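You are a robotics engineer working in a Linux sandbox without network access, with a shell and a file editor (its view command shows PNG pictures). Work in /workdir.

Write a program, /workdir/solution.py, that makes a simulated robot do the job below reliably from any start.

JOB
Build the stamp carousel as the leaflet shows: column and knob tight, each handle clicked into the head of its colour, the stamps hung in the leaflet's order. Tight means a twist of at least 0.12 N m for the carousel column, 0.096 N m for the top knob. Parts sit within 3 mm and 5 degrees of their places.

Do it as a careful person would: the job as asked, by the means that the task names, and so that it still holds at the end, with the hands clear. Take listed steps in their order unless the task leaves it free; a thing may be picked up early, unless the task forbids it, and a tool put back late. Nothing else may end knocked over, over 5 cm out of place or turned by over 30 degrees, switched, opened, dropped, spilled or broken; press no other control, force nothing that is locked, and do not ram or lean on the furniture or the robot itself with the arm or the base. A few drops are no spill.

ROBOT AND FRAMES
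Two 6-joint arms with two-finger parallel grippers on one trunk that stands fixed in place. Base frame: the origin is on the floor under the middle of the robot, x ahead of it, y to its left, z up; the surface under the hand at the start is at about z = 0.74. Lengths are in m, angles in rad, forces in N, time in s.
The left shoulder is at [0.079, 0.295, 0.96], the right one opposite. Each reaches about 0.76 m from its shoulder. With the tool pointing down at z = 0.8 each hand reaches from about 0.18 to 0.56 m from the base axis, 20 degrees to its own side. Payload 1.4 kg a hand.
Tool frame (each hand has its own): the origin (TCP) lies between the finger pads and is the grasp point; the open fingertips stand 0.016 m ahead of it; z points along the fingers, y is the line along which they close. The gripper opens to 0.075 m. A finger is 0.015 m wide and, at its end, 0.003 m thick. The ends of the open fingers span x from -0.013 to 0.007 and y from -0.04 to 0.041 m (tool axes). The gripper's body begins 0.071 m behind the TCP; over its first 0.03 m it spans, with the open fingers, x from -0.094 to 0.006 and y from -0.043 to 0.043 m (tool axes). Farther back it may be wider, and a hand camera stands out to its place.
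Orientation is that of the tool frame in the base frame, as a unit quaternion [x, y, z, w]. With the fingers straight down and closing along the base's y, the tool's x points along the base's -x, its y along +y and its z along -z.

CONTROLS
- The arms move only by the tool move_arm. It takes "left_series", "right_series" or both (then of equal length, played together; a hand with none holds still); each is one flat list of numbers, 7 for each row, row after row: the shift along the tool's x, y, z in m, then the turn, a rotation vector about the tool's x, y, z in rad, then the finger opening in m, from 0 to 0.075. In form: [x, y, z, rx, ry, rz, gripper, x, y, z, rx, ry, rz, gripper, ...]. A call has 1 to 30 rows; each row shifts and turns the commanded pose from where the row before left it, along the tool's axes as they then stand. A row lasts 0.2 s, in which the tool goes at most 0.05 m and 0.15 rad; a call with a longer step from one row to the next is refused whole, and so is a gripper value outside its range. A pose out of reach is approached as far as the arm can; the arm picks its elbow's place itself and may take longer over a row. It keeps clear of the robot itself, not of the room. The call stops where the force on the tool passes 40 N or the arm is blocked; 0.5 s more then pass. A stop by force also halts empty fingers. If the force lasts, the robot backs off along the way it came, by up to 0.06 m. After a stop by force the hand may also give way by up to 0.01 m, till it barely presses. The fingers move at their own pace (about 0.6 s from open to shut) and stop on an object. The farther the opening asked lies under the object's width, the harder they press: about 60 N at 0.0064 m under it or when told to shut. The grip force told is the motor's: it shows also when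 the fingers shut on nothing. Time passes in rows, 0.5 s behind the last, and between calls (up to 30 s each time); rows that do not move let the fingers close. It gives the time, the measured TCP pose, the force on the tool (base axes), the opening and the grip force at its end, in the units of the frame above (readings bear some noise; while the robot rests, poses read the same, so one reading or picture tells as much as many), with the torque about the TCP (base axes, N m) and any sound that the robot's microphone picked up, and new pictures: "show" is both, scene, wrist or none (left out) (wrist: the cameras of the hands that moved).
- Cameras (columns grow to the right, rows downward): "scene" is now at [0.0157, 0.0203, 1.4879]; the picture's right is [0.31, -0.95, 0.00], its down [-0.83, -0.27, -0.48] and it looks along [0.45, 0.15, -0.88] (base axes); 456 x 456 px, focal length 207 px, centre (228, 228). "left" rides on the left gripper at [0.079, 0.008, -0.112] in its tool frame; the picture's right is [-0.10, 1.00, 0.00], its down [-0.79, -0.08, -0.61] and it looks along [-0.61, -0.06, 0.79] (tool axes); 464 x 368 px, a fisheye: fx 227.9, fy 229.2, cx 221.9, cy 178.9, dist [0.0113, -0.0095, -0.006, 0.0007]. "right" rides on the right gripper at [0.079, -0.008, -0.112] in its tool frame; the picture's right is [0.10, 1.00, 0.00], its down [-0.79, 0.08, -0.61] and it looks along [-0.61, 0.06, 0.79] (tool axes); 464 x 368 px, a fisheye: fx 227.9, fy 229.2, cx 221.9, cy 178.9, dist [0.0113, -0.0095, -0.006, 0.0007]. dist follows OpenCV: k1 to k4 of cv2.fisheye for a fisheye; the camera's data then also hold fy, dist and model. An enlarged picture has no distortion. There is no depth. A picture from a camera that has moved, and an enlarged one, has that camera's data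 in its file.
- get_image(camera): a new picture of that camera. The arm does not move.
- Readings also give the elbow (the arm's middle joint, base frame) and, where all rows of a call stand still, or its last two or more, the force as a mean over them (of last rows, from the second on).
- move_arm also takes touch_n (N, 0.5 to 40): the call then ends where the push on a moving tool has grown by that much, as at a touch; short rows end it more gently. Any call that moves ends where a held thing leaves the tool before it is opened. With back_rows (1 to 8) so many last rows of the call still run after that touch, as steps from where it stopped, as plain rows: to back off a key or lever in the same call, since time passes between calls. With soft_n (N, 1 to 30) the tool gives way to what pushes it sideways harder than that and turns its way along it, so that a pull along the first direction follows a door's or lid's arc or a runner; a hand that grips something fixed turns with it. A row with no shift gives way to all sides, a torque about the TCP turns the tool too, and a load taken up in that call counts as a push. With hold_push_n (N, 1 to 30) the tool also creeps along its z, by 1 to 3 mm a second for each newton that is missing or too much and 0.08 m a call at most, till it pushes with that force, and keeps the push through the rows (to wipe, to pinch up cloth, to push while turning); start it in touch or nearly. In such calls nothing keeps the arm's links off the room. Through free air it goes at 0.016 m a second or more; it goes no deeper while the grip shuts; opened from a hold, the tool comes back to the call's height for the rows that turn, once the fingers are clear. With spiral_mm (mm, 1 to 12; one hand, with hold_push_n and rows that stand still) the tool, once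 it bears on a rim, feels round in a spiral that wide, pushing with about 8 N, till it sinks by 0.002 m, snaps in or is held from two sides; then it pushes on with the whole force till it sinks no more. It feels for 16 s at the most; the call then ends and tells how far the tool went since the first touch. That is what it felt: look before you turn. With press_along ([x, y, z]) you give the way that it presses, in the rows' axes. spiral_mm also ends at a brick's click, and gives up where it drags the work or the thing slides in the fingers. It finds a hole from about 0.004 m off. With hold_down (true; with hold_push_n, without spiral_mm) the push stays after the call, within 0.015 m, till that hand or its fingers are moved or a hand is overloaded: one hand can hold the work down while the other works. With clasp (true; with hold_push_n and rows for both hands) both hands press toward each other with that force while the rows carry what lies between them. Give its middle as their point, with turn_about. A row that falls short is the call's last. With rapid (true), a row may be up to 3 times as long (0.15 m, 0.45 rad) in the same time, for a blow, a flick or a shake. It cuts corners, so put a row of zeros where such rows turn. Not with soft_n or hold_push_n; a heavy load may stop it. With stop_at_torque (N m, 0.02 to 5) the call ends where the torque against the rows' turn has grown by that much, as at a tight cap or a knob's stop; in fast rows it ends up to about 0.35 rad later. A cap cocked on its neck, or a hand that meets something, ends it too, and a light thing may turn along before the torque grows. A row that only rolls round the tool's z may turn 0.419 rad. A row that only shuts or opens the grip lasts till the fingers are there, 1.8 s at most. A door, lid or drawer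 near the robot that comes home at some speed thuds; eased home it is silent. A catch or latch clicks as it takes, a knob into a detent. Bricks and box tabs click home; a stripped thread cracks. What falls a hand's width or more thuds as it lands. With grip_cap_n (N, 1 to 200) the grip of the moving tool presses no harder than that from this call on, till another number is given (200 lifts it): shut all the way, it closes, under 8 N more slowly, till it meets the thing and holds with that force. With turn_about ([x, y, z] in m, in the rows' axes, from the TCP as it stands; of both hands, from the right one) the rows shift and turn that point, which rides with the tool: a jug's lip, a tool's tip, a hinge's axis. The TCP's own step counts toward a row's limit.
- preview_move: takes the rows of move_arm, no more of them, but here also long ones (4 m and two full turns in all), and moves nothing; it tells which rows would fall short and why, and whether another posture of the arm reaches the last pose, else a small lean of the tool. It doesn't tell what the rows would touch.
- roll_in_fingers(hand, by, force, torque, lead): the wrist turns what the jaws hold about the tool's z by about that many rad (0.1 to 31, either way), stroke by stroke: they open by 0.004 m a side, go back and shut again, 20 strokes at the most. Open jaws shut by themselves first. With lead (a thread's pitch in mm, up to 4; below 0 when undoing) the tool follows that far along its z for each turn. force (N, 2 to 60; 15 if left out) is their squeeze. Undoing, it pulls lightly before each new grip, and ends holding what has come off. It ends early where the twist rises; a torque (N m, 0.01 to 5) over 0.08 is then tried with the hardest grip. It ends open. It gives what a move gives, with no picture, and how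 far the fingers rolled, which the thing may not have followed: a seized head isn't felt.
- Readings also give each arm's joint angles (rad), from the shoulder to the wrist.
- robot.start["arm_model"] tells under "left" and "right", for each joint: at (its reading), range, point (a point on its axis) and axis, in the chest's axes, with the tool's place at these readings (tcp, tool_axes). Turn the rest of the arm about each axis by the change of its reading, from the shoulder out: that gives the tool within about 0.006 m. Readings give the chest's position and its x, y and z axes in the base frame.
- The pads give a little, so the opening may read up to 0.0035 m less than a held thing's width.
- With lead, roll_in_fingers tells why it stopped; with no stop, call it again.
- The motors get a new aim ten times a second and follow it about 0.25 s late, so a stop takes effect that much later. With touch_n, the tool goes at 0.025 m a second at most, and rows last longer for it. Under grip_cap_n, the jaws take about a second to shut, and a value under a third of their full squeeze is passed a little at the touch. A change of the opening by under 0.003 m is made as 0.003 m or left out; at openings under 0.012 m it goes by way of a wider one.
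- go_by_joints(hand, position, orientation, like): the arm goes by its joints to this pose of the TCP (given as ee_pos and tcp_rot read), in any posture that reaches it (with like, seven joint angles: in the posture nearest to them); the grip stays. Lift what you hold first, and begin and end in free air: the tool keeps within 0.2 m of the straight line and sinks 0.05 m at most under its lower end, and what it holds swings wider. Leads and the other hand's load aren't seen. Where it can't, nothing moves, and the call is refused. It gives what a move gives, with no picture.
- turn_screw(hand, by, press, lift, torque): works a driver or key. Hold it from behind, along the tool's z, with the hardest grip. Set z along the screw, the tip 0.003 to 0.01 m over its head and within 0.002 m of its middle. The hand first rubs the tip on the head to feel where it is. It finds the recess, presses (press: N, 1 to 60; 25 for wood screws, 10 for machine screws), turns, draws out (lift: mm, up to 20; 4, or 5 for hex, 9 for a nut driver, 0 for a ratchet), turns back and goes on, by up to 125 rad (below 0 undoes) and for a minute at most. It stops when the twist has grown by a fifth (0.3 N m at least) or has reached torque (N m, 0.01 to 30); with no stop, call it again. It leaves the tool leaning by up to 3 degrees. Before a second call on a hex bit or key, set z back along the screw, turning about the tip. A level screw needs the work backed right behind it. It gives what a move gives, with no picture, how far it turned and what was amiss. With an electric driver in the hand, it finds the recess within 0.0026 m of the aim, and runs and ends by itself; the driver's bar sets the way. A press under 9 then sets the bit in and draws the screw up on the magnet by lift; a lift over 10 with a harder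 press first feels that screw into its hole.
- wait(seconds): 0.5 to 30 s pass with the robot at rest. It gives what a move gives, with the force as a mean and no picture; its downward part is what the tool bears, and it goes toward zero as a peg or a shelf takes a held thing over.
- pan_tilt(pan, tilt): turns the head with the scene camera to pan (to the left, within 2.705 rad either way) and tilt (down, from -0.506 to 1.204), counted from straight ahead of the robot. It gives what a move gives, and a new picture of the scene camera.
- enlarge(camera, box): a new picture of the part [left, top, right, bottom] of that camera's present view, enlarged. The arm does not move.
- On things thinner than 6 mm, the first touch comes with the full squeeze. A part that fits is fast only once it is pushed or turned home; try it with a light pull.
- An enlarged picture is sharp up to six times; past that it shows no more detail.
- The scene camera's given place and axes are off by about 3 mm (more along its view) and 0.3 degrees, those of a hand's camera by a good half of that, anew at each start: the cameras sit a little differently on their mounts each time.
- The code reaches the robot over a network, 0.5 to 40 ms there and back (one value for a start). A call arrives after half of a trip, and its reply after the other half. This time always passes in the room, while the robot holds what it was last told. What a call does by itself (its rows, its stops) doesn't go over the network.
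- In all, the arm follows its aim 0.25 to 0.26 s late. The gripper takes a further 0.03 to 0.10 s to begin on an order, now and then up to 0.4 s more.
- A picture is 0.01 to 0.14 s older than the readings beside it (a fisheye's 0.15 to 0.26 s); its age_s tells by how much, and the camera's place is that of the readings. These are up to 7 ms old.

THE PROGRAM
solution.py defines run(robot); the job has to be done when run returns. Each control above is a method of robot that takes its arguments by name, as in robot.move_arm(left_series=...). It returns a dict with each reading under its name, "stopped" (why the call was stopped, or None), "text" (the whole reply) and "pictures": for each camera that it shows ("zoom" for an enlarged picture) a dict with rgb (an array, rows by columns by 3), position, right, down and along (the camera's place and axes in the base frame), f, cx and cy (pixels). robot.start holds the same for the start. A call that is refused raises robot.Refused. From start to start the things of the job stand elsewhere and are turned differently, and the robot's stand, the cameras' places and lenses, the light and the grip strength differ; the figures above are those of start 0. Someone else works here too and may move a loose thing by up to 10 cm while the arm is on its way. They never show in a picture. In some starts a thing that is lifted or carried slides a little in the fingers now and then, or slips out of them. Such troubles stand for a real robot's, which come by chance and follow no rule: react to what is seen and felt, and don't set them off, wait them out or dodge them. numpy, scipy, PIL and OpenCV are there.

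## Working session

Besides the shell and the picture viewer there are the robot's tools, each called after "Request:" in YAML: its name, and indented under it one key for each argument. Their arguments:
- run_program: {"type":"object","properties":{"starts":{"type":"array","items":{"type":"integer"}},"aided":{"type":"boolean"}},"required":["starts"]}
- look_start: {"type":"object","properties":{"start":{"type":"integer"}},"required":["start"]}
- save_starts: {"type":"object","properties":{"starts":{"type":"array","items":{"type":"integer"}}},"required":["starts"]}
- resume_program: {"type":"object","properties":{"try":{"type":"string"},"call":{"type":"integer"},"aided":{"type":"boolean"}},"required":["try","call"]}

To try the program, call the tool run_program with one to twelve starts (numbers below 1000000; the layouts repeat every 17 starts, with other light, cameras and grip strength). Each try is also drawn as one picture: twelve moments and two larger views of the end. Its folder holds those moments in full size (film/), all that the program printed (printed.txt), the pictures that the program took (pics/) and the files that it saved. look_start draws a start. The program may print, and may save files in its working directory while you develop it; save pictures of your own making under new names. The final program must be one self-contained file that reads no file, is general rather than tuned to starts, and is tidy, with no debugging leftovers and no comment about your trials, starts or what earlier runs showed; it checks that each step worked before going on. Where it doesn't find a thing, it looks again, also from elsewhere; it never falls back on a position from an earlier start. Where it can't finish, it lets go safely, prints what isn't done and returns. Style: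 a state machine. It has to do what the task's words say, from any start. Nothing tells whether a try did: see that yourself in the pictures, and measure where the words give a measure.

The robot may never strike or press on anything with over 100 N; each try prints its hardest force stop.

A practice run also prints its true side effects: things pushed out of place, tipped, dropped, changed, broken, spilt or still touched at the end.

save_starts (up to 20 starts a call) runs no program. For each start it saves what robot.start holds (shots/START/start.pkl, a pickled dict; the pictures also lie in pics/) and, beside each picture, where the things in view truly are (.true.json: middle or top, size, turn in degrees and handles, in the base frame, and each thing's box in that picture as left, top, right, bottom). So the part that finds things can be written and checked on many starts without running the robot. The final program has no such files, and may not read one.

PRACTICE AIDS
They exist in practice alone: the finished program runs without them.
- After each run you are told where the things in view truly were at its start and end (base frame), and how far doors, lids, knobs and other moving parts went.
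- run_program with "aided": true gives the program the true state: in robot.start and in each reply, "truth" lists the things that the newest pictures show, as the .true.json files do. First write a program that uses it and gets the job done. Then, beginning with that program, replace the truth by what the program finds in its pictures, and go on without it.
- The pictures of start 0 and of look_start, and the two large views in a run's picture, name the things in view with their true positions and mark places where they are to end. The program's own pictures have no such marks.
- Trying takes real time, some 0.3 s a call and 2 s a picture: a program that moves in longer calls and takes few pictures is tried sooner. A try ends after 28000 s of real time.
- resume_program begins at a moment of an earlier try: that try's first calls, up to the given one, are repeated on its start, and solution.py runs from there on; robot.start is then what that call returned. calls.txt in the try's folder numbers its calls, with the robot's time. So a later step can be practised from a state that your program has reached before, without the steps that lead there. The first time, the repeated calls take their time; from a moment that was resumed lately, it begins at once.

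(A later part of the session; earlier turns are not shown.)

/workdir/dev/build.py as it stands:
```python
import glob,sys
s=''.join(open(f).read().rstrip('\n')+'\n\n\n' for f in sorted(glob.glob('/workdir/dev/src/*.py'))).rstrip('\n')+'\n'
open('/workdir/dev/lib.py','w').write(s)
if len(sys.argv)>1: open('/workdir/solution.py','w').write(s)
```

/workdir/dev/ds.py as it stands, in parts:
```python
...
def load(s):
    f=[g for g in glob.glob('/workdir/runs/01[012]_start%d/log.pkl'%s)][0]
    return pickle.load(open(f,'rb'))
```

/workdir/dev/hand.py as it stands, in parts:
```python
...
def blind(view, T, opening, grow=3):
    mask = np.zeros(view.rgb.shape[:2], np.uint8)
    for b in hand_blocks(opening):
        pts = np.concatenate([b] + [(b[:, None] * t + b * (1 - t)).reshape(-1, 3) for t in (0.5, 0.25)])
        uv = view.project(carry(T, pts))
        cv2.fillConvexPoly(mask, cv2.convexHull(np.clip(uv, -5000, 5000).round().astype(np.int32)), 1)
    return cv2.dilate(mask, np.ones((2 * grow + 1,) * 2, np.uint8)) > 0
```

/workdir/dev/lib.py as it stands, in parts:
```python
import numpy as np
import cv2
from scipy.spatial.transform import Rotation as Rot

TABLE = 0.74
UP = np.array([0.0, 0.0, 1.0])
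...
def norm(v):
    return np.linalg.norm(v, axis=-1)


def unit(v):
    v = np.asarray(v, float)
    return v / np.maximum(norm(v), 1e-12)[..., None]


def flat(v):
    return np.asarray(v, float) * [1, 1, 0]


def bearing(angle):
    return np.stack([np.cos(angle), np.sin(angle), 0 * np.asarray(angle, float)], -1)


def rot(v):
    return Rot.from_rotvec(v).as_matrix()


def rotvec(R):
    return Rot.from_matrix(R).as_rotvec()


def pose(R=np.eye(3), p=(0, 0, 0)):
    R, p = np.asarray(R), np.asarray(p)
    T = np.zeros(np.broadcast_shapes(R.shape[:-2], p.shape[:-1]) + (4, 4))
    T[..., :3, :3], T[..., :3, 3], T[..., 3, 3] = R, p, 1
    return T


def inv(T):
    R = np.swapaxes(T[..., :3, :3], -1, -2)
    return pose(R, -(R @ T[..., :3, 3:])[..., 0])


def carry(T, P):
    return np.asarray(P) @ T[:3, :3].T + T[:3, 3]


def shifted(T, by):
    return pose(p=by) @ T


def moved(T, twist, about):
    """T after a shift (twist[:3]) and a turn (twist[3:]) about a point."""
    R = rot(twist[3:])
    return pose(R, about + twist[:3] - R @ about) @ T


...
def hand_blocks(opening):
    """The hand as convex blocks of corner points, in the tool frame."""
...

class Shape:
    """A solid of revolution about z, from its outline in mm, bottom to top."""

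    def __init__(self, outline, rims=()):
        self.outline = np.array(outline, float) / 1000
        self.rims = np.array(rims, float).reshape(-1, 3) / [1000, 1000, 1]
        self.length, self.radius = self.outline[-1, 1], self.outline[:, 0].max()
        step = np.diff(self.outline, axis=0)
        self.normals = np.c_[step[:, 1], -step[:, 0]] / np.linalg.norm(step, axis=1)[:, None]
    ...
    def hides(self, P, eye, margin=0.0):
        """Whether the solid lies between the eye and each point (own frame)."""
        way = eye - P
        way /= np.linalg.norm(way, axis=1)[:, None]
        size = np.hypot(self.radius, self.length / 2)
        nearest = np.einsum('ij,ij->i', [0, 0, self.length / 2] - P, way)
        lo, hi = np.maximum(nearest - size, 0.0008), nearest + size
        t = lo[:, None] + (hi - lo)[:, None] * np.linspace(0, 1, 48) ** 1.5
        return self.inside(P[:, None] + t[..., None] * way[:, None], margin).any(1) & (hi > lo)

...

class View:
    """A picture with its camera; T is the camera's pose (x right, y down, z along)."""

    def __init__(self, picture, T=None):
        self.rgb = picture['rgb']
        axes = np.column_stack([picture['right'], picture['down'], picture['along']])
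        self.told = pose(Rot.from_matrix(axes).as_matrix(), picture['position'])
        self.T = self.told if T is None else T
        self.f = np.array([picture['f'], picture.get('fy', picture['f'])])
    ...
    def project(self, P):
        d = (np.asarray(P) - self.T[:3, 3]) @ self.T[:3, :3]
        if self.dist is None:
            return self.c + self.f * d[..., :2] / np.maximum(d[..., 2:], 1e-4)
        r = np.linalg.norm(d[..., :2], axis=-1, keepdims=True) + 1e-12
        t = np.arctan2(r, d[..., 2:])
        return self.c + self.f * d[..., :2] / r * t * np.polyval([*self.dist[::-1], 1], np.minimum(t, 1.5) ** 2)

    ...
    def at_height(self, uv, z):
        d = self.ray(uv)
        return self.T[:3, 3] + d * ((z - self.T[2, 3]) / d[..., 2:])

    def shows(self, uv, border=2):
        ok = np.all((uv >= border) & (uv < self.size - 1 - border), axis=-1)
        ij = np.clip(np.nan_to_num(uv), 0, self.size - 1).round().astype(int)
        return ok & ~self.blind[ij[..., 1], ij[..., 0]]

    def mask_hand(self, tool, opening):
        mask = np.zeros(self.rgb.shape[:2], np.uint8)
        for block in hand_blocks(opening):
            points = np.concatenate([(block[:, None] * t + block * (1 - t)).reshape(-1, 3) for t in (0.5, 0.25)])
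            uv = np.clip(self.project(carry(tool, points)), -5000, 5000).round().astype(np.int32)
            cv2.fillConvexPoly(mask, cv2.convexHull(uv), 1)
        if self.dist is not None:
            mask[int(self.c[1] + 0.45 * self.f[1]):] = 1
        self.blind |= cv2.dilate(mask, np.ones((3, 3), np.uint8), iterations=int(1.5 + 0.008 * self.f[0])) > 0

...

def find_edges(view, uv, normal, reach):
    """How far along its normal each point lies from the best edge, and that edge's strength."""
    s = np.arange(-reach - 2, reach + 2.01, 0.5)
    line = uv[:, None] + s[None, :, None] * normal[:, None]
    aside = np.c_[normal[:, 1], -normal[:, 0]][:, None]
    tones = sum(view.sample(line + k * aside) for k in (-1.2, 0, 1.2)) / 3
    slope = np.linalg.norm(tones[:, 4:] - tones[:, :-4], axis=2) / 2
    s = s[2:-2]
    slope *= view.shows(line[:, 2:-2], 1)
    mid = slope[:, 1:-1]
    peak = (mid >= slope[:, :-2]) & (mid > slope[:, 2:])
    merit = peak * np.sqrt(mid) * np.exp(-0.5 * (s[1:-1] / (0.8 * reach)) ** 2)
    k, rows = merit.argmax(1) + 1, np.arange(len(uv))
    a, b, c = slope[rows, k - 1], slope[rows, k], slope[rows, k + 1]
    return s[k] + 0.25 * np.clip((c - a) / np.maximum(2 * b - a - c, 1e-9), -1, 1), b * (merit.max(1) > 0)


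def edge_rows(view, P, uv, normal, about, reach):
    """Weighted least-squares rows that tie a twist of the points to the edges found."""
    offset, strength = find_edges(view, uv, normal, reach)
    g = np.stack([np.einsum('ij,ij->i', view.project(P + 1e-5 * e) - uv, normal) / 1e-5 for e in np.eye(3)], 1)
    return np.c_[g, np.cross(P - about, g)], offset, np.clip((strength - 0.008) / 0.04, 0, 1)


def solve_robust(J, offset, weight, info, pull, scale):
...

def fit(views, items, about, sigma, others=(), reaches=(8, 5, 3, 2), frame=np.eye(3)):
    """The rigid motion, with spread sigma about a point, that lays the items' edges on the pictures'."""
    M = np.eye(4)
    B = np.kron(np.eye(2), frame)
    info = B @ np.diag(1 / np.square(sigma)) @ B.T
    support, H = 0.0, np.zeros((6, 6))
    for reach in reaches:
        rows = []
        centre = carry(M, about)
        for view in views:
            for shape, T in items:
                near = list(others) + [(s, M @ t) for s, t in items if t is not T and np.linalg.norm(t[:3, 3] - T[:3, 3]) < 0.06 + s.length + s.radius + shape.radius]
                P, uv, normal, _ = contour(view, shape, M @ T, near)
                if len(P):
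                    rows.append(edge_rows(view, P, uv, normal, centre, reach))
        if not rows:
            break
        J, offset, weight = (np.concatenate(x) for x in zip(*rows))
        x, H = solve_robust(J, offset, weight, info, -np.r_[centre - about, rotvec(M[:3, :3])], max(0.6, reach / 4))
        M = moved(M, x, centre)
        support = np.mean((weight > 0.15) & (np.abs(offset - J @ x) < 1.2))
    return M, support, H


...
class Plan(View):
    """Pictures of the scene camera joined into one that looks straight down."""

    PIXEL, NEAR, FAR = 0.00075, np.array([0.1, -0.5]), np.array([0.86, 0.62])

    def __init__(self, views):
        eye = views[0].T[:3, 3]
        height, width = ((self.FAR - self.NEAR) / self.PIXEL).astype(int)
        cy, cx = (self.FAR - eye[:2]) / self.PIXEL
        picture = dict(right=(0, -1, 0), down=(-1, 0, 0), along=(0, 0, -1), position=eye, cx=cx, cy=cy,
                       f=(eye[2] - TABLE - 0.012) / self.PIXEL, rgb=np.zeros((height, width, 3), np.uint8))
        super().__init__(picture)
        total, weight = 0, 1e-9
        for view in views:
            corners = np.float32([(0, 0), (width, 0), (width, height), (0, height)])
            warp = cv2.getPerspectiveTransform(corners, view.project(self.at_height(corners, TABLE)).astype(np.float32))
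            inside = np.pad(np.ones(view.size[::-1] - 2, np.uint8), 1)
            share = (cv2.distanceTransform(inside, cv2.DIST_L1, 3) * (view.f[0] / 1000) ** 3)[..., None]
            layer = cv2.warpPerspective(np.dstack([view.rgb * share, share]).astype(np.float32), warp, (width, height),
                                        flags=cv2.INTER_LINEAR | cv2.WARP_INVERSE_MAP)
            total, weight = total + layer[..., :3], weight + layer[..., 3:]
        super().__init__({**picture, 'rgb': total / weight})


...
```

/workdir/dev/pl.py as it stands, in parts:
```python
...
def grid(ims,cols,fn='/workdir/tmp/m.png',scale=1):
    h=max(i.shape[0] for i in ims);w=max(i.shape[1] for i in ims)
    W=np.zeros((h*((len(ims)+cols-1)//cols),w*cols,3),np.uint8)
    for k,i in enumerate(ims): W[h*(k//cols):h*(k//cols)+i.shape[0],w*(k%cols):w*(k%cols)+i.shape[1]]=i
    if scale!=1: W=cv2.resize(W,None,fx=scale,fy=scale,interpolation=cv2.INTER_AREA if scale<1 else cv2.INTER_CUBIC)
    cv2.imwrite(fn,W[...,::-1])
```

View /workdir/tmp/m.png

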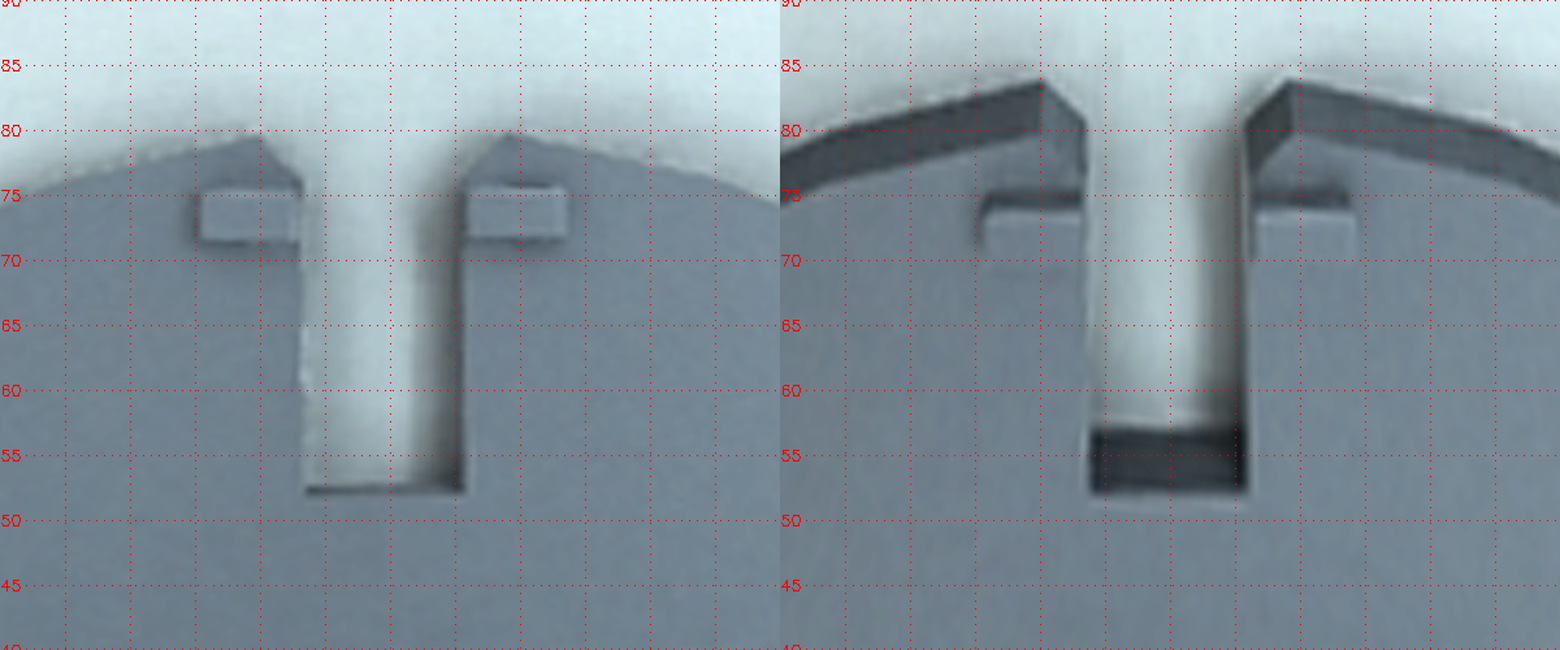

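```bash
cd /workdir/dev; cat > src/15_shapes.py <<'E'
# ---------------------------------------------------------------- shapes of the parts

def strokes(lines, step):
    """Points and tangents along straight lines given by their ends."""
    P, D = [np.zeros((0, 3))], [np.zeros((0, 3))]
    for a, b in np.asarray(lines, float):
        count = int(np.clip(norm(b - a) / step, 0, 40))
        P.append(a + (b - a) * ((np.arange(count) + 0.5) / max(count, 1))[:, None])
        D.append(np.tile(unit(b - a), (count, 1)))
    return np.vstack(P), np.vstack(D)


class Round:
    """A solid of revolution about z. Its outline runs from bottom to top; all sizes are given in mm.

    rims are the mouths of holes, bulb is the height of its thickest place, tilts are the ways it can rest."""

    CELL, ROOM = 0.0005, 0.04

    def __init__(self, outline, rims=(), bulb=0, tilts=(0,)):
        self.outline = np.array(outline, float) / 1000
        self.rims = np.array(rims, float).reshape(-1, 3) / [1000, 1000, 1]
        self.bulb, self.tilts = bulb / 1000 * UP, np.radians(tilts)
        self.length, self.radius = self.outline[-1, 1], self.outline[:, 0].max()
        self.middle, self.size = UP * self.length / 2, np.hypot(self.radius, self.length / 2)
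        step = np.diff(self.outline, axis=0)
        self.sides, self.normals = norm(step), unit(np.c_[step[:, 1], -step[:, 0]])
        self.levels = self.outline[:, 1] + np.arange(len(self.outline)) * 1e-9
        cells = np.stack(np.meshgrid(np.arange(0, self.radius + self.ROOM, self.CELL),
                                     np.arange(-self.ROOM, self.length + self.ROOM, self.CELL), indexing='ij'), -1)
        off = cells[:, :, None] - self.outline[:-1]
        off -= step * np.clip((off * step).sum(-1) / self.sides ** 2, 0, 1)[..., None]
        self.field = norm(off).min(-1) * np.where(cells[..., 0] < self.radius_at(cells[..., 1]), -1, 1)

    def radius_at(self, z):
        return np.interp(z, self.levels, self.outline[:, 0], left=-1, right=-1)

    def distance(self, P):
        cell = np.stack([np.hypot(P[..., 0], P[..., 1]), P[..., 2] + self.ROOM], -1) / self.CELL
        kept = np.clip(cell, 0, np.array(self.field.shape) - 1)
        index = kept.round().astype(int)
        return self.field[index[..., 0], index[..., 1]] + norm(cell - kept) * self.CELL * 0.8

    def resting(self, tilt, yaw, floor=TABLE):
        """Its pose at rest with the bulb over the origin; yaw is the way that its bottom end points."""
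        T = pose(rot(UP * yaw) @ rot([0, -tilt, 0]))
        return shifted(T, UP * (floor - self.lowest(T)) - flat(carry(T, self.bulb)))

    def lowest(self, T):
        r, z = self.outline.T
        return T[2, 3] + np.min(z * T[2, 2] - r * np.hypot(T[2, 0], T[2, 1]))

    def blocks(self):
        """Convex blocks of corner points that make up the solid."""
        ring = bearing(np.linspace(0, 2 * np.pi, 32, endpoint=False))
        rings = [r * ring + z * UP for r, z in self.outline[1:-1]]
        return [np.vstack(pair) for pair in zip(rings, rings[1:])]

    def skin(self, step=0.005):
        P = strokes([(r0 * bearing(0) + z0 * UP, r1 * bearing(0) + z1 * UP)
                     for (r0, z0), (r1, z1) in zip(self.outline, self.outline[1:])], step)[0][:, ::2]
        return np.vstack([r * bearing(np.linspace(0, 2 * np.pi, int(4 + 3 * r / step) * 2, endpoint=False)) + z * UP
                          for r, z in np.vstack([P, self.outline[1:-1]])])

    def hides(self, P, eye, margin=0.0):
        """Whether the solid lies between the eye and each point (own frame)."""
        way = unit(eye - P)
        nearest = ((self.middle - P) * way).sum(1)
        lo, hi = np.maximum(nearest - self.size, 0.0008), nearest + self.size
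        tried = (hi > lo) & (norm(P + nearest[:, None] * way - self.middle) < self.size + margin)
        t = lo[tried, None] + (hi - lo)[tried, None] * np.linspace(0, 1, 64) ** 1.5
        Q = P[tried, None] + t[..., None] * way[tried, None]
        tried[tried] = (np.hypot(Q[..., 0], Q[..., 1]) < self.radius_at(Q[..., 2]) + margin).any(1)
        return tried

    def edges(self, eye, step):
        """Points and tangents of the edges seen from the eye (own frame)."""
        P, D = [], []
        er, ea = np.hypot(eye[0], eye[1]), np.arctan2(eye[1], eye[0])

        def circle(r):
            return ea + np.linspace(0, 2 * np.pi, int(np.clip(2 * np.pi * r / step, 12, 140)), endpoint=False)

        def add(r, z, a, tangent=None):
            P.append(np.c_[r * np.cos(a), r * np.sin(a), z + 0 * a])
            D.append(bearing(a + np.pi / 2) if tangent is None else tangent[0] * bearing(a) + tangent[1] * UP)

        for i, (r, z) in enumerate(self.outline[1:-1], 1):
            n0, n1 = self.normals[i - 1], self.normals[i]
            a = circle(r)
            w0, w1 = ((n[0] * (er * np.cos(a - ea) - r) + n[1] * (eye[2] - z)) * side / norm(eye)
                      for n, side in zip((n0, n1), self.sides[i - 1:]))
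            if n0[0] * n1[1] - n0[1] * n1[0] > 0:
                add(r, z, a[(w0 * w1 < 0) | (np.minimum(w0, w1) > step) & (n0 @ n1 < 0.35)])
        for i, n in enumerate(self.normals):
            (r0, z0), (r1, z1) = self.outline[i:i + 2]
            c = (r0 - n[1] * (eye[2] - z0) / n[0]) / max(er, 1e-9) if n[0] > 0.05 else 2
            count = int(self.sides[i] / step * np.hypot(er, 1e-9) / norm(eye))
            if abs(c) < 1 and count:
                t = (np.arange(count) + 0.5) / count
                for side in (1, -1):
                    add(r0 + t * (r1 - r0), z0 + t * (z1 - z0), ea + side * np.arccos(c) + 0 * t, (-n[1], n[0]))
        for r, z, facing in self.rims:
            if (eye[2] - z) * facing > 0.15 * er:
                add(r, z, circle(r))
        P, D = np.vstack(P), np.vstack(D)
        seen = ~self.hides(P, eye, -0.0001)
        return P[seen], D[seen]


class Wheel(Round):
    """The disc with its hub and its six slots, the first of them along x."""

    SLOT = np.array([(79.5, -9.5, 0), (76, -6.2, 0), (52, -6.2, 0), (52, 6.2, 0), (76, 6.2, 0), (79.5, 9.5, 0)]) / 1000
    THICK = 0.004

    def edges(self, eye, step):
        P, D = super().edges(eye, step)
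        keep = (np.hypot(P[:, 0], P[:, 1]) < 0.07) | (np.cos(6 * np.arctan2(P[:, 1], P[:, 0])) < 0.7)
        lines = []
        for k in range(6):
            corners = self.SLOT @ rot(UP * k * np.pi / 3).T
            for a, b in zip(corners, corners[1:]):
                faces = np.cross(b - a, UP) @ (eye - a) > 0
                lines.append(np.array([a, b]) + UP * self.THICK * (faces != (eye[2] > 0)))
        Q, E = strokes(lines, step)
        seen = ~self.hides(Q + UP * 0.005, eye)
        return np.vstack([P[keep], Q[seen]]), np.vstack([D[keep], E[seen]])


class Slab:
    """A box centred over its origin, with ellipses (x, y and half axes) marked on its top; sizes in mm."""

    def __init__(self, size, marks):
        self.half, self.marks = np.array(size) / 2000, np.array(marks) / 1000
        self.middle, self.size = self.half * UP, norm(self.half)
        self.bulb = self.middle

    def distance(self, P):
        out = np.abs(P - self.middle) - self.half
        return norm(np.maximum(out, 0)) + np.minimum(out.max(-1), 0)

    def blocks(self):
        return [self.middle + self.half * [(x, y, z) for x in (1, -1) for y in (1, -1) for z in (1, -1)]]

    def hides(self, P, eye, margin=0.0):
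        t = (self.middle + np.array([self.half, -self.half])[:, None] - P) / (unit(eye - P) + 1e-12)
        return t.max(0).min(1) > np.maximum(t.min(0).max(1), 0.0008)

    def edges(self, eye, step):
        lines, seen = [], eye - self.middle
        for along in range(3):
            i, j = (along + 1) % 3, (along + 2) % 3
            for si, sj in ((1, 1), (1, -1), (-1, 1), (-1, -1)):
                wi = (si * seen[i] - self.half[i]) / norm(seen) * 2 * self.half[j]
                wj = (sj * seen[j] - self.half[j]) / norm(seen) * 2 * self.half[i]
                if wi * wj < 0 or min(wi, wj) > step:
                    corner = np.zeros((2, 3))
                    corner[:, i], corner[:, j], corner[:, along] = si, sj, (1, -1)
                    lines.append(self.middle + self.half * corner)
        P, D = strokes(lines, step)
        for x, y, a, b in self.marks if seen[2] > 0 else ():
            t = np.linspace(0, 2 * np.pi, int(np.clip(6 * a / step, 8, 40)), endpoint=False)
            P = np.vstack([P, bearing(t) * [a, b, 0] + [x, y, 2 * self.half[2]]])
            D = np.vstack([D, unit(bearing(t + np.pi / 2) * [a, b, 0])])
        return P, D


HEAD = Round([(0, 0), (14, 0), (14, 2), (15, 2), (15, 24), (0, 24)], [(4.5, 24, 1)], 12, (0, 90))
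HANDLE = Round([(0, 0), (2.6, 0), (3.9, 1.4), (3.9, 10), (9, 10), (9, 14), (4.8, 14), (4.8, 39), (10.5, 39),
                (13.1, 45), (13.1, 56), (10, 60.5), (0, 64)], (), 50.5, (83.3,))
COLUMN = Round([(0, 0), (15, 0), (15, 14), (9, 20), (9, 95), (5, 95), (5, 129), (4.2, 130), (3, 130), (3, 141),
                (2.2, 142), (0, 142)], [(4.5, 0, -1)], 60, (94.2,))
KNOB = Round([(0, 0), (9.5, 0), (9.5, 14), (14, 14), (15, 15.5), (15, 25), (14.3, 27), (12.5, 28), (0, 28)], (), 18)
COLLAR = Round([(0, 0), (12, 0), (12, 10.5), (0, 10.5)], [(5.5, 10.5, 1), (5.5, 0, -1)], 5)
FOOT = Round([(0, 0), (56, 0), (56, 11), (55, 12.5), (53, 13.3), (14, 22), (4, 22), (4, 33), (3, 34), (0, 34)])
WHEEL = Wheel([(0, 0), (80, 0), (80, 4), (14, 4), (14, 24), (0, 24)], [(5.5, 24, 1)])
BLOCK = Slab((110, 180, 16), [(x, y, 4.5, 4.5) for x in (31, -31) for y in (65, 0, -65)])
LEAFLET = Slab((300, 422, 2), [(68, 164, 22, 36), (-106, -119.5, 34, 34)])
LEAFLET_LEAN = 0.534
E
python3 - <<'E'
s=open('src/20_vision.py').read()
i=s.index('class Shape:'); j=s.index('class View:')
s=s[:i]+s[j:]
i=s.index('    def mask_hand'); 
s=s[:i]+'''    def cover(self, blocks, T):
        """The pixels that convex blocks cover, as a window of the picture and a mask in it."""
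        if self.dist is not None:
            blocks = [np.concatenate([(b[:, None] * t + b * (1 - t)).reshape(-1, 3) for t in (0.5, 0.25)])
                      if len(b) == 8 else b for b in blocks]
        corners = [np.clip(self.project(carry(T, block)), -3000, 3000) for block in blocks]
        low = np.clip(np.vstack(corners).min(0) - 8, 0, self.size - 1).astype(int)
        high = np.clip(np.vstack(corners).max(0) + 9, low + 1, self.size).astype(int)
        mask = np.zeros((high - low)[::-1], np.uint8)
        for uv in corners:
            cv2.fillConvexPoly(mask, cv2.convexHull((16 * (uv - low)).astype(np.int32)), 1, shift=4)
        return np.s_[low[1]:high[1], low[0]:high[0]], mask

    def mask(self, blocks, T, rim=2):
        window, mask = self.cover(blocks, T)
        self.blind[window] |= grown(mask, rim)

    def mask_hand(self, tool, opening):
        self.mask(hand_blocks(opening), tool, int(1.5 + 0.008 * self.f[0]))
        if self.dist is not None:
            self.blind[int(self.c[1] + 0.45 * self.f[1]):] = True

    def sample(self, uv):
        uv = uv.astype(np.float32)
        return cv2.remap(self.tones, uv[..., 0], uv[..., 1], cv2.INTER_LINEAR, borderMode=cv2.BORDER_REPLICATE)

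    @cached_property
    def slopes(self):
        """For twelve directions, how much of an edge runs across each near each pixel."""
        gx, gy = cv2.Sobel(self.tones, -1, 1, 0) / 8, cv2.Sobel(self.tones, -1, 0, 1) / 8
        xx, xy, yy = (gx * gx).sum(2), (gx * gy).sum(2), (gy * gy).sum(2)
        angle, size = 0.5 * np.arctan2(2 * xy, xx - yy), np.sqrt(xx + yy)
        size = size / (size + 0.03) * ~self.blind
        return [cv2.GaussianBlur(size * np.cos(2 * (angle - np.float32(k * np.pi / 12))).clip(-0.5, 1) ** 3, (0, 0), 1.3)
                for k in range(12)]

    def matches(self, uv, normal, low, high):
        """How well edge points match at every second shift from low to high."""
        total = np.zeros(((high - low) // 2 + 1)[::-1], np.float32)
        ways = np.round(np.arctan2(normal[:, 1], normal[:, 0]) / np.pi * 12).astype(int) % 12
        for corner, way in zip(uv.round().astype(int) + low, ways):
            skip = np.maximum(0, (1 - corner) // 2)
            u, v = corner + 2 * skip
            target = total[skip[1]:, skip[0]:]
            source = self.slopes[way][v:v + 2 * target.shape[0]:2, u:u + 2 * target.shape[1]:2]
            target[:source.shape[0], :source.shape[1]] += source
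        return total / max(len(uv), 1)


def grown(mask, by):
    return cv2.dilate(mask.astype(np.uint8), cv2.getStructuringElement(cv2.MORPH_ELLIPSE, (2 * by + 1,) * 2)) > 0


def peaks(values, apart, count):
    """The pixels of the highest values that lie apart, with these values."""
    values, found = values.copy(), []
    for _ in range(count):
        _, best, _, at = cv2.minMaxLoc(values)
        found.append((np.array(at), best))
        cv2.circle(values, at, apart, -1, -1)
    return found


def contour(view, shape, T, others=(), spacing=4.0):
    """The shape's visible edge points in space, their pixels and their normals in the picture."""
    eye = carry(inv(T), view.T[:3, 3])
    P, D = shape.edges(eye, spacing * norm(eye) / view.f[0])
    P, D = carry(T, P), D @ T[:3, :3].T
    keep = view.shows(view.project(P))
    for other, To in others:
        if To is not T and keep.any():
            back = inv(To)
            keep[keep] = ~other.hides(carry(back, P[keep]), carry(back, view.T[:3, 3]), 0.0005)
    P, uv = P[keep], view.project(P[keep])
    along = unit(view.project(P + 1e-4 * D[keep]) - uv)
    return P, uv, np.c_[along[:, 1], -along[:, 0]]


def contours(view, items, others=(), spacing=4.0):
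    found = [contour(view, shape, T, [*others, *items], spacing) for shape, T in items]
    return [np.concatenate(x) for x in zip(*found)]


'''+s[s.index('def find_edges'):s.index('def fit(')]+'''def fit(views, items, about, sigma, others=(), reaches=(8, 5, 3, 2), frame=np.eye(3)):
    """The rigid motion, with spread sigma about a point, that lays the items' edges on the pictures'.

    Also gives the share of edge points that were found, and how firmly they fix the motion."""
    M = np.eye(4)
    B = np.kron(np.eye(2), frame)
    info = B @ np.diag(1 / np.square(sigma)) @ B.T
    support, H = 0.0, np.zeros((6, 6))
    for reach in reaches:
        centre = carry(M, about)
        seen = [(view, contours(view, [(shape, M @ T) for shape, T in items], others)) for view in views]
        rows = [edge_rows(view, *edges, centre, reach) for view, edges in seen if len(edges[0])]
        if not rows:
            return M, 0.0, H
        J, offset, weight = (np.concatenate(x) for x in zip(*rows))
        x, H = solve_robust(J, offset, weight, info, -np.r_[centre - about, rotvec(M[:3, :3])], max(0.6, reach / 4))
        M = moved(M, x, centre)
        support = np.sum((weight > 0.15) & (np.abs(offset - J @ x) < 1.2)) / max(len(J), 12)
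    return M, support, H
'''
open('src/20_vision.py','w').write(s)
s=open('src/10_geometry.py').read()
s=s.replace("import numpy as np\nimport cv2\n","from functools import cached_property\n\nimport cv2\nimport numpy as np\n")
open('src/10_geometry.py','w').write(s)
E
cat > src/25_finding.py <<'E'
# ---------------------------------------------------------------- finding the parts

ORDER = ('red', 'orange', 'yellow', 'green', 'blue', 'purple')

# Hue from and to, saturation from and to, and greatest brightness, all against the grey of the table.
PAINT = {'red': (-14, 9, 0.35, 1, 9), 'orange': (10, 26, 0.48, 1, 9), 'yellow': (36, 62, 0.45, 1, 9),
         'green': (105, 165, 0.28, 1, 9), 'blue': (205, 230, 0.42, 1, 9), 'purple': (240, 290, 0.26, 1, 9),
         'brass': (33, 56, 0.4, 1, 9), 'wood': (23, 38, 0.22, 0.53, 9), 'black': (-60, 300, 0, 0.35, 0.56),
         'grey': (-60, 300, 0, 0.35, 0.9), 'steel': (-60, 300, 0, 0.3, 9), 'paper': (-60, 300, 0, 0.3, 9)}


class Part:
    """A thing on the table: its pose (None while unknown) and the part that it sits on or in."""

    def __init__(self, name, shape, colour):
        self.name, self.shape, self.colour = name, shape, colour
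        self.T, self.base = None, None

    @property
    def item(self):
        return self.shape, self.T

    @property
    def place(self):
        return carry(self.T, self.shape.bulb)


def painted(hsv, colour):
    h0, h1, s0, s1, brightest = PAINT[colour]
    hue = (hsv[..., 0] + 60) % 360 - 60
    return (hue >= h0) & (hue <= h1) & (hsv[..., 1] >= s0) & (hsv[..., 1] <= s1) & (hsv[..., 2] < brightest)


class Plan(View):
    """Pictures of the scene camera joined into one that looks straight down."""

    PIXEL, NEAR, FAR = 0.001, np.array([0.12, -0.5]), np.array([0.98, 0.62])

    def __init__(self, views):
        eye = views[0].T[:3, 3]
        height, width = ((self.FAR - self.NEAR) / self.PIXEL).astype(int)
        cy, cx = (self.FAR - eye[:2]) / self.PIXEL
        picture = dict(right=(0, -1, 0), down=(-1, 0, 0), along=(0, 0, -1), position=eye, cx=cx, cy=cy,
                       f=(eye[2] - TABLE - 0.012) / self.PIXEL, rgb=np.zeros((height, width, 3), np.uint8))
        super().__init__(picture)
        total, weight = 0, 1e-9
        for view in views:
            corners = np.float32([(0, 0), (width, 0), (width, height), (0, height)])
            warp = cv2.getPerspectiveTransform(corners, view.project(self.at_height(corners, TABLE)).astype(np.float32))
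            inside = np.pad(np.ones(view.size[::-1] - 2, np.uint8), 1)
            share = (cv2.distanceTransform(inside, cv2.DIST_L1, 3) * (view.f[0] / 1000) ** 3)[..., None]
            layer = cv2.warpPerspective(np.dstack([view.rgb * share, share]).astype(np.float32), warp, (width, height),
                                        flags=cv2.INTER_LINEAR | cv2.WARP_INVERSE_MAP)
            total, weight = total + layer[..., :3], weight + layer[..., 3:]
        super().__init__({**picture, 'rgb': total / weight})
        (u0, v0), (u1, v1) = self.project([(0.58, 0.35, TABLE), (0.3, -0.25, TABLE)]).astype(int)
        self.grey = np.median(self.rgb[v0:v1:3, u0:u1:3].reshape(-1, 3), 0)
        self.taken = np.zeros((height, width), bool)

    def claim(self, shape, T):
        window, mask = self.cover(shape.blocks(), T)
        self.taken[window] |= grown(mask, 1)
        for slope in self.slopes:
            slope[window] *= 1 - 0.8 * grown(mask, 2)

    def put(self, shape, T, uv):
        """T shifted level till the shape's bulb shows at a pixel."""
        bulb = carry(T, shape.bulb)
        return shifted(T, self.at_height(uv, bulb[2]) - bulb)

    def filling(self, mask, shape, T):
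        """How much of the shape's cover the mask fills, and how much of the mask spills round it."""
        window, cover = self.cover(shape.blocks(), T)
        area = max(cover.sum(), 1)
        return (mask[window] & cover).sum() / area, (mask[window] & grown(cover, 4) & (cover == 0)).sum() / area

    def by_colour(self, part, poses, mask):
        """Likely poses of a small part, from the blobs of its colour."""
        depth = cv2.GaussianBlur(cv2.distanceTransform(mask.astype(np.uint8), cv2.DIST_L2, 5), (0, 0), 2)
        depth *= ~grown(depth > 24, 30)
        found = []
        for uv, size in peaks(depth, 20, 12):
            if size > 0.45 * part.shape.radius / self.PIXEL:
                tried = [self.put(part.shape, T, uv) for T in poses]
                merits = [np.subtract(*self.filling(mask, part.shape, T)) for T in tried]
                found += [(merits[k], tried[k]) for k in np.argsort(merits)[-3:]]
        return [T for _, T in sorted(found, key=lambda entry: -entry[0])[:5]]

    def by_edges(self, part, poses):
        """Likely poses of a large part, from the edges that match its own."""
        found = []
        for T in poses:
            _, uv, normal = contour(View.bare(self), part.shape, T, spacing=6)
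            at = self.project(carry(T, part.shape.bulb)).round().astype(int)
            found += [(merit, self.put(part.shape, T, 2 * spot))
                      for spot, merit in peaks(self.matches(uv, normal, -at, self.size - at), 12, 3)]
        return [T for _, T in sorted(found, key=lambda entry: -entry[0])[:10]]

    def find(self, part, poses, others):
        """The pose near one of these kinds that the picture bears out best, and how well (0 to 1)."""
        mask = painted(self.hsv, part.colour) & ~self.taken
        small = part.shape.size < 0.04
        if small:
            mask = ~grown(~grown(mask, 6), 6) & ~self.taken
        best = None, 0.0
        for T in self.by_colour(part, poses, mask) if small else self.by_edges(part, poses):
            sigma = [0.01, 0.01, 1e-5, 1e-4, 1e-4, 0.2]
            M, support, _ = fit([self], [(part.shape, T)], carry(T, part.shape.bulb), sigma, others, (6, 4, 3, 2))
            fill, spill = self.filling(mask, part.shape, M @ T)
            merit = (support + fill - spill) / 2 if small else support * min(1, fill / 0.7)
            best = max(best, (M @ T, merit), key=lambda entry: entry[1])
        return best


def rests(part, block):
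    """The ways that a part may be at rest, each somewhere in the middle of the table."""
    shape, middle = part.shape, np.array([0.45, 0.1, 0])
    if shape is LEAFLET:
        lean = pose(rot([0, LEAFLET_LEAN - np.pi / 2, 0]), TABLE * UP) @ pose(p=[shape.half[0], 0, 0])
        return [pose(rot(UP * yaw), (0.58, 0.2, 0)) @ lean for yaw in np.linspace(-0.2, 0.2, 11)]
    if shape is BLOCK or shape is WHEEL:
        yaws = np.linspace(-0.4, 0.4, 17) if shape is BLOCK else np.arange(12) * np.pi / 36
        return [pose(rot(UP * yaw), middle + TABLE * UP) for yaw in yaws]
    count = 60 if shape is COLUMN else 20
    poses = [shape.resting(tilt, yaw) for tilt in shape.tilts
             for yaw in np.arange(count if np.sin(tilt) > 0.1 else 1) * 2 * np.pi / count]
    if shape is HANDLE:
        poses.append(pose(p=UP * (TABLE + 2 * BLOCK.half[2] - 0.01)))
    return [shifted(T, middle) for T in poses]
E
python3 - <<'E'
s=open('src/20_vision.py').read()
s=s.replace('''    @cached_property
    def slopes''','''    @cached_property
    def hsv(self):
        return cv2.cvtColor(cv2.GaussianBlur((self.rgb / self.grey).astype(np.float32), (0, 0), 1), cv2.COLOR_RGB2HSV)

    @cached_property
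    def slopes''')
open('src/20_vision.py','w').write(s)
s=open('src/25_finding.py').read()
s=s.replace("View.bare(self)","self")
open('src/25_finding.py','w').write(s)
E
cat > dv.py <<'E'
"""debug drawing"""
from lib import *
def draw(view,items,gain=None,scale=1,col=(255,255,0),im=None):
    if im is None:
        gain=gain or 150/np.percentile(view.rgb,70)
        im=np.clip(view.rgb*gain,0,255).astype(np.uint8)
        if scale!=1: im=cv2.resize(im,None,fx=scale,fy=scale,interpolation=cv2.INTER_CUBIC)
    if items:
        P,uv,n=contours(view,items)
        for p in uv: cv2.circle(im,tuple((((p+.5)*scale-.5)*16).astype(int)),12,col,-1,16,4)
    return im
def allparts():
    ps=[Part('leaflet',LEAFLET,'paper'),Part('block',BLOCK,'wood'),Part('foot',FOOT,'black'),Part('wheel',WHEEL,'grey')]
    ps+=[Part(c+' handle',HANDLE,c) for c in ORDER]+[Part(c+' head',HEAD,c) for c in ORDER]
    return ps+[Part('collar',COLLAR,'brass'),Part('knob',KNOB,'black'),Part('column',COLUMN,'steel')]
E
python3 build.py; cat > t.py <<'E'
from dv import *; from ds import *; from pl import *
import sys,time
ims=[]
for s in map(int,sys.argv[1:]):
    L=load(s); t=time.time(); P=Plan([View(p) for p in L if p['tag'] in('wide','map','leaflet')])
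    ps=allparts(); out=[]; tt=[]
    for p in ps:
        t0=time.time();p.T,m=P.find(p,rests(p,None),[q.item for q in ps if q.T is not None]); out.append(m);tt.append(time.time()-t0)
        if p.T is not None: P.claim(*p.item)
    print(s,'%.1fs'%(time.time()-t),' '.join('%2.0f'%(100*m) for m in out))
    pickle.dump([(p.name,p.T) for p in ps],open('/workdir/tmp/map_%d.pkl'%s,'wb'))
    ims.append(draw(P,[p.item for p in ps if p.T is not None])[180:820,30:1050])
print(np.round(tt,1))
grid(ims,2,scale=.9)
E
OMP_NUM_THREADS=1 python3 t.py 0 1 6 8 10 12
```

```text
0 3.8s 48 96 95 96 88 86 79 75 68 73 57 61 59 60 74 42 90 55 71
1 3.8s 30 96 74 96 84 80 91 82 77 80 69 67 65 66 71 76 93 66 68
6 3.8s 75 95 96 97 89 78 67 85 85 95 71 71 54 66 66 72 53 57 64
8 3.9s 69 100 96 95 84 90 75 85 86 92 63 66 60 56 62 92 91 58 66
10 3.7s 70 100 96 97 82 82 89 88 90 71 63 66 72 71 73 73 89 56 79
12 3.9s 61 99 73 92 85 89 90 92 94 84 75 62 68 68 63 63 77 60 87
[0.9 0.4 0.  0.4 0.1 0.1 0.1 0.1 0.1 0.1 0.1 0.1 0.1 0.1 0.1 0.1 0.1 0.1
 0.9]
```

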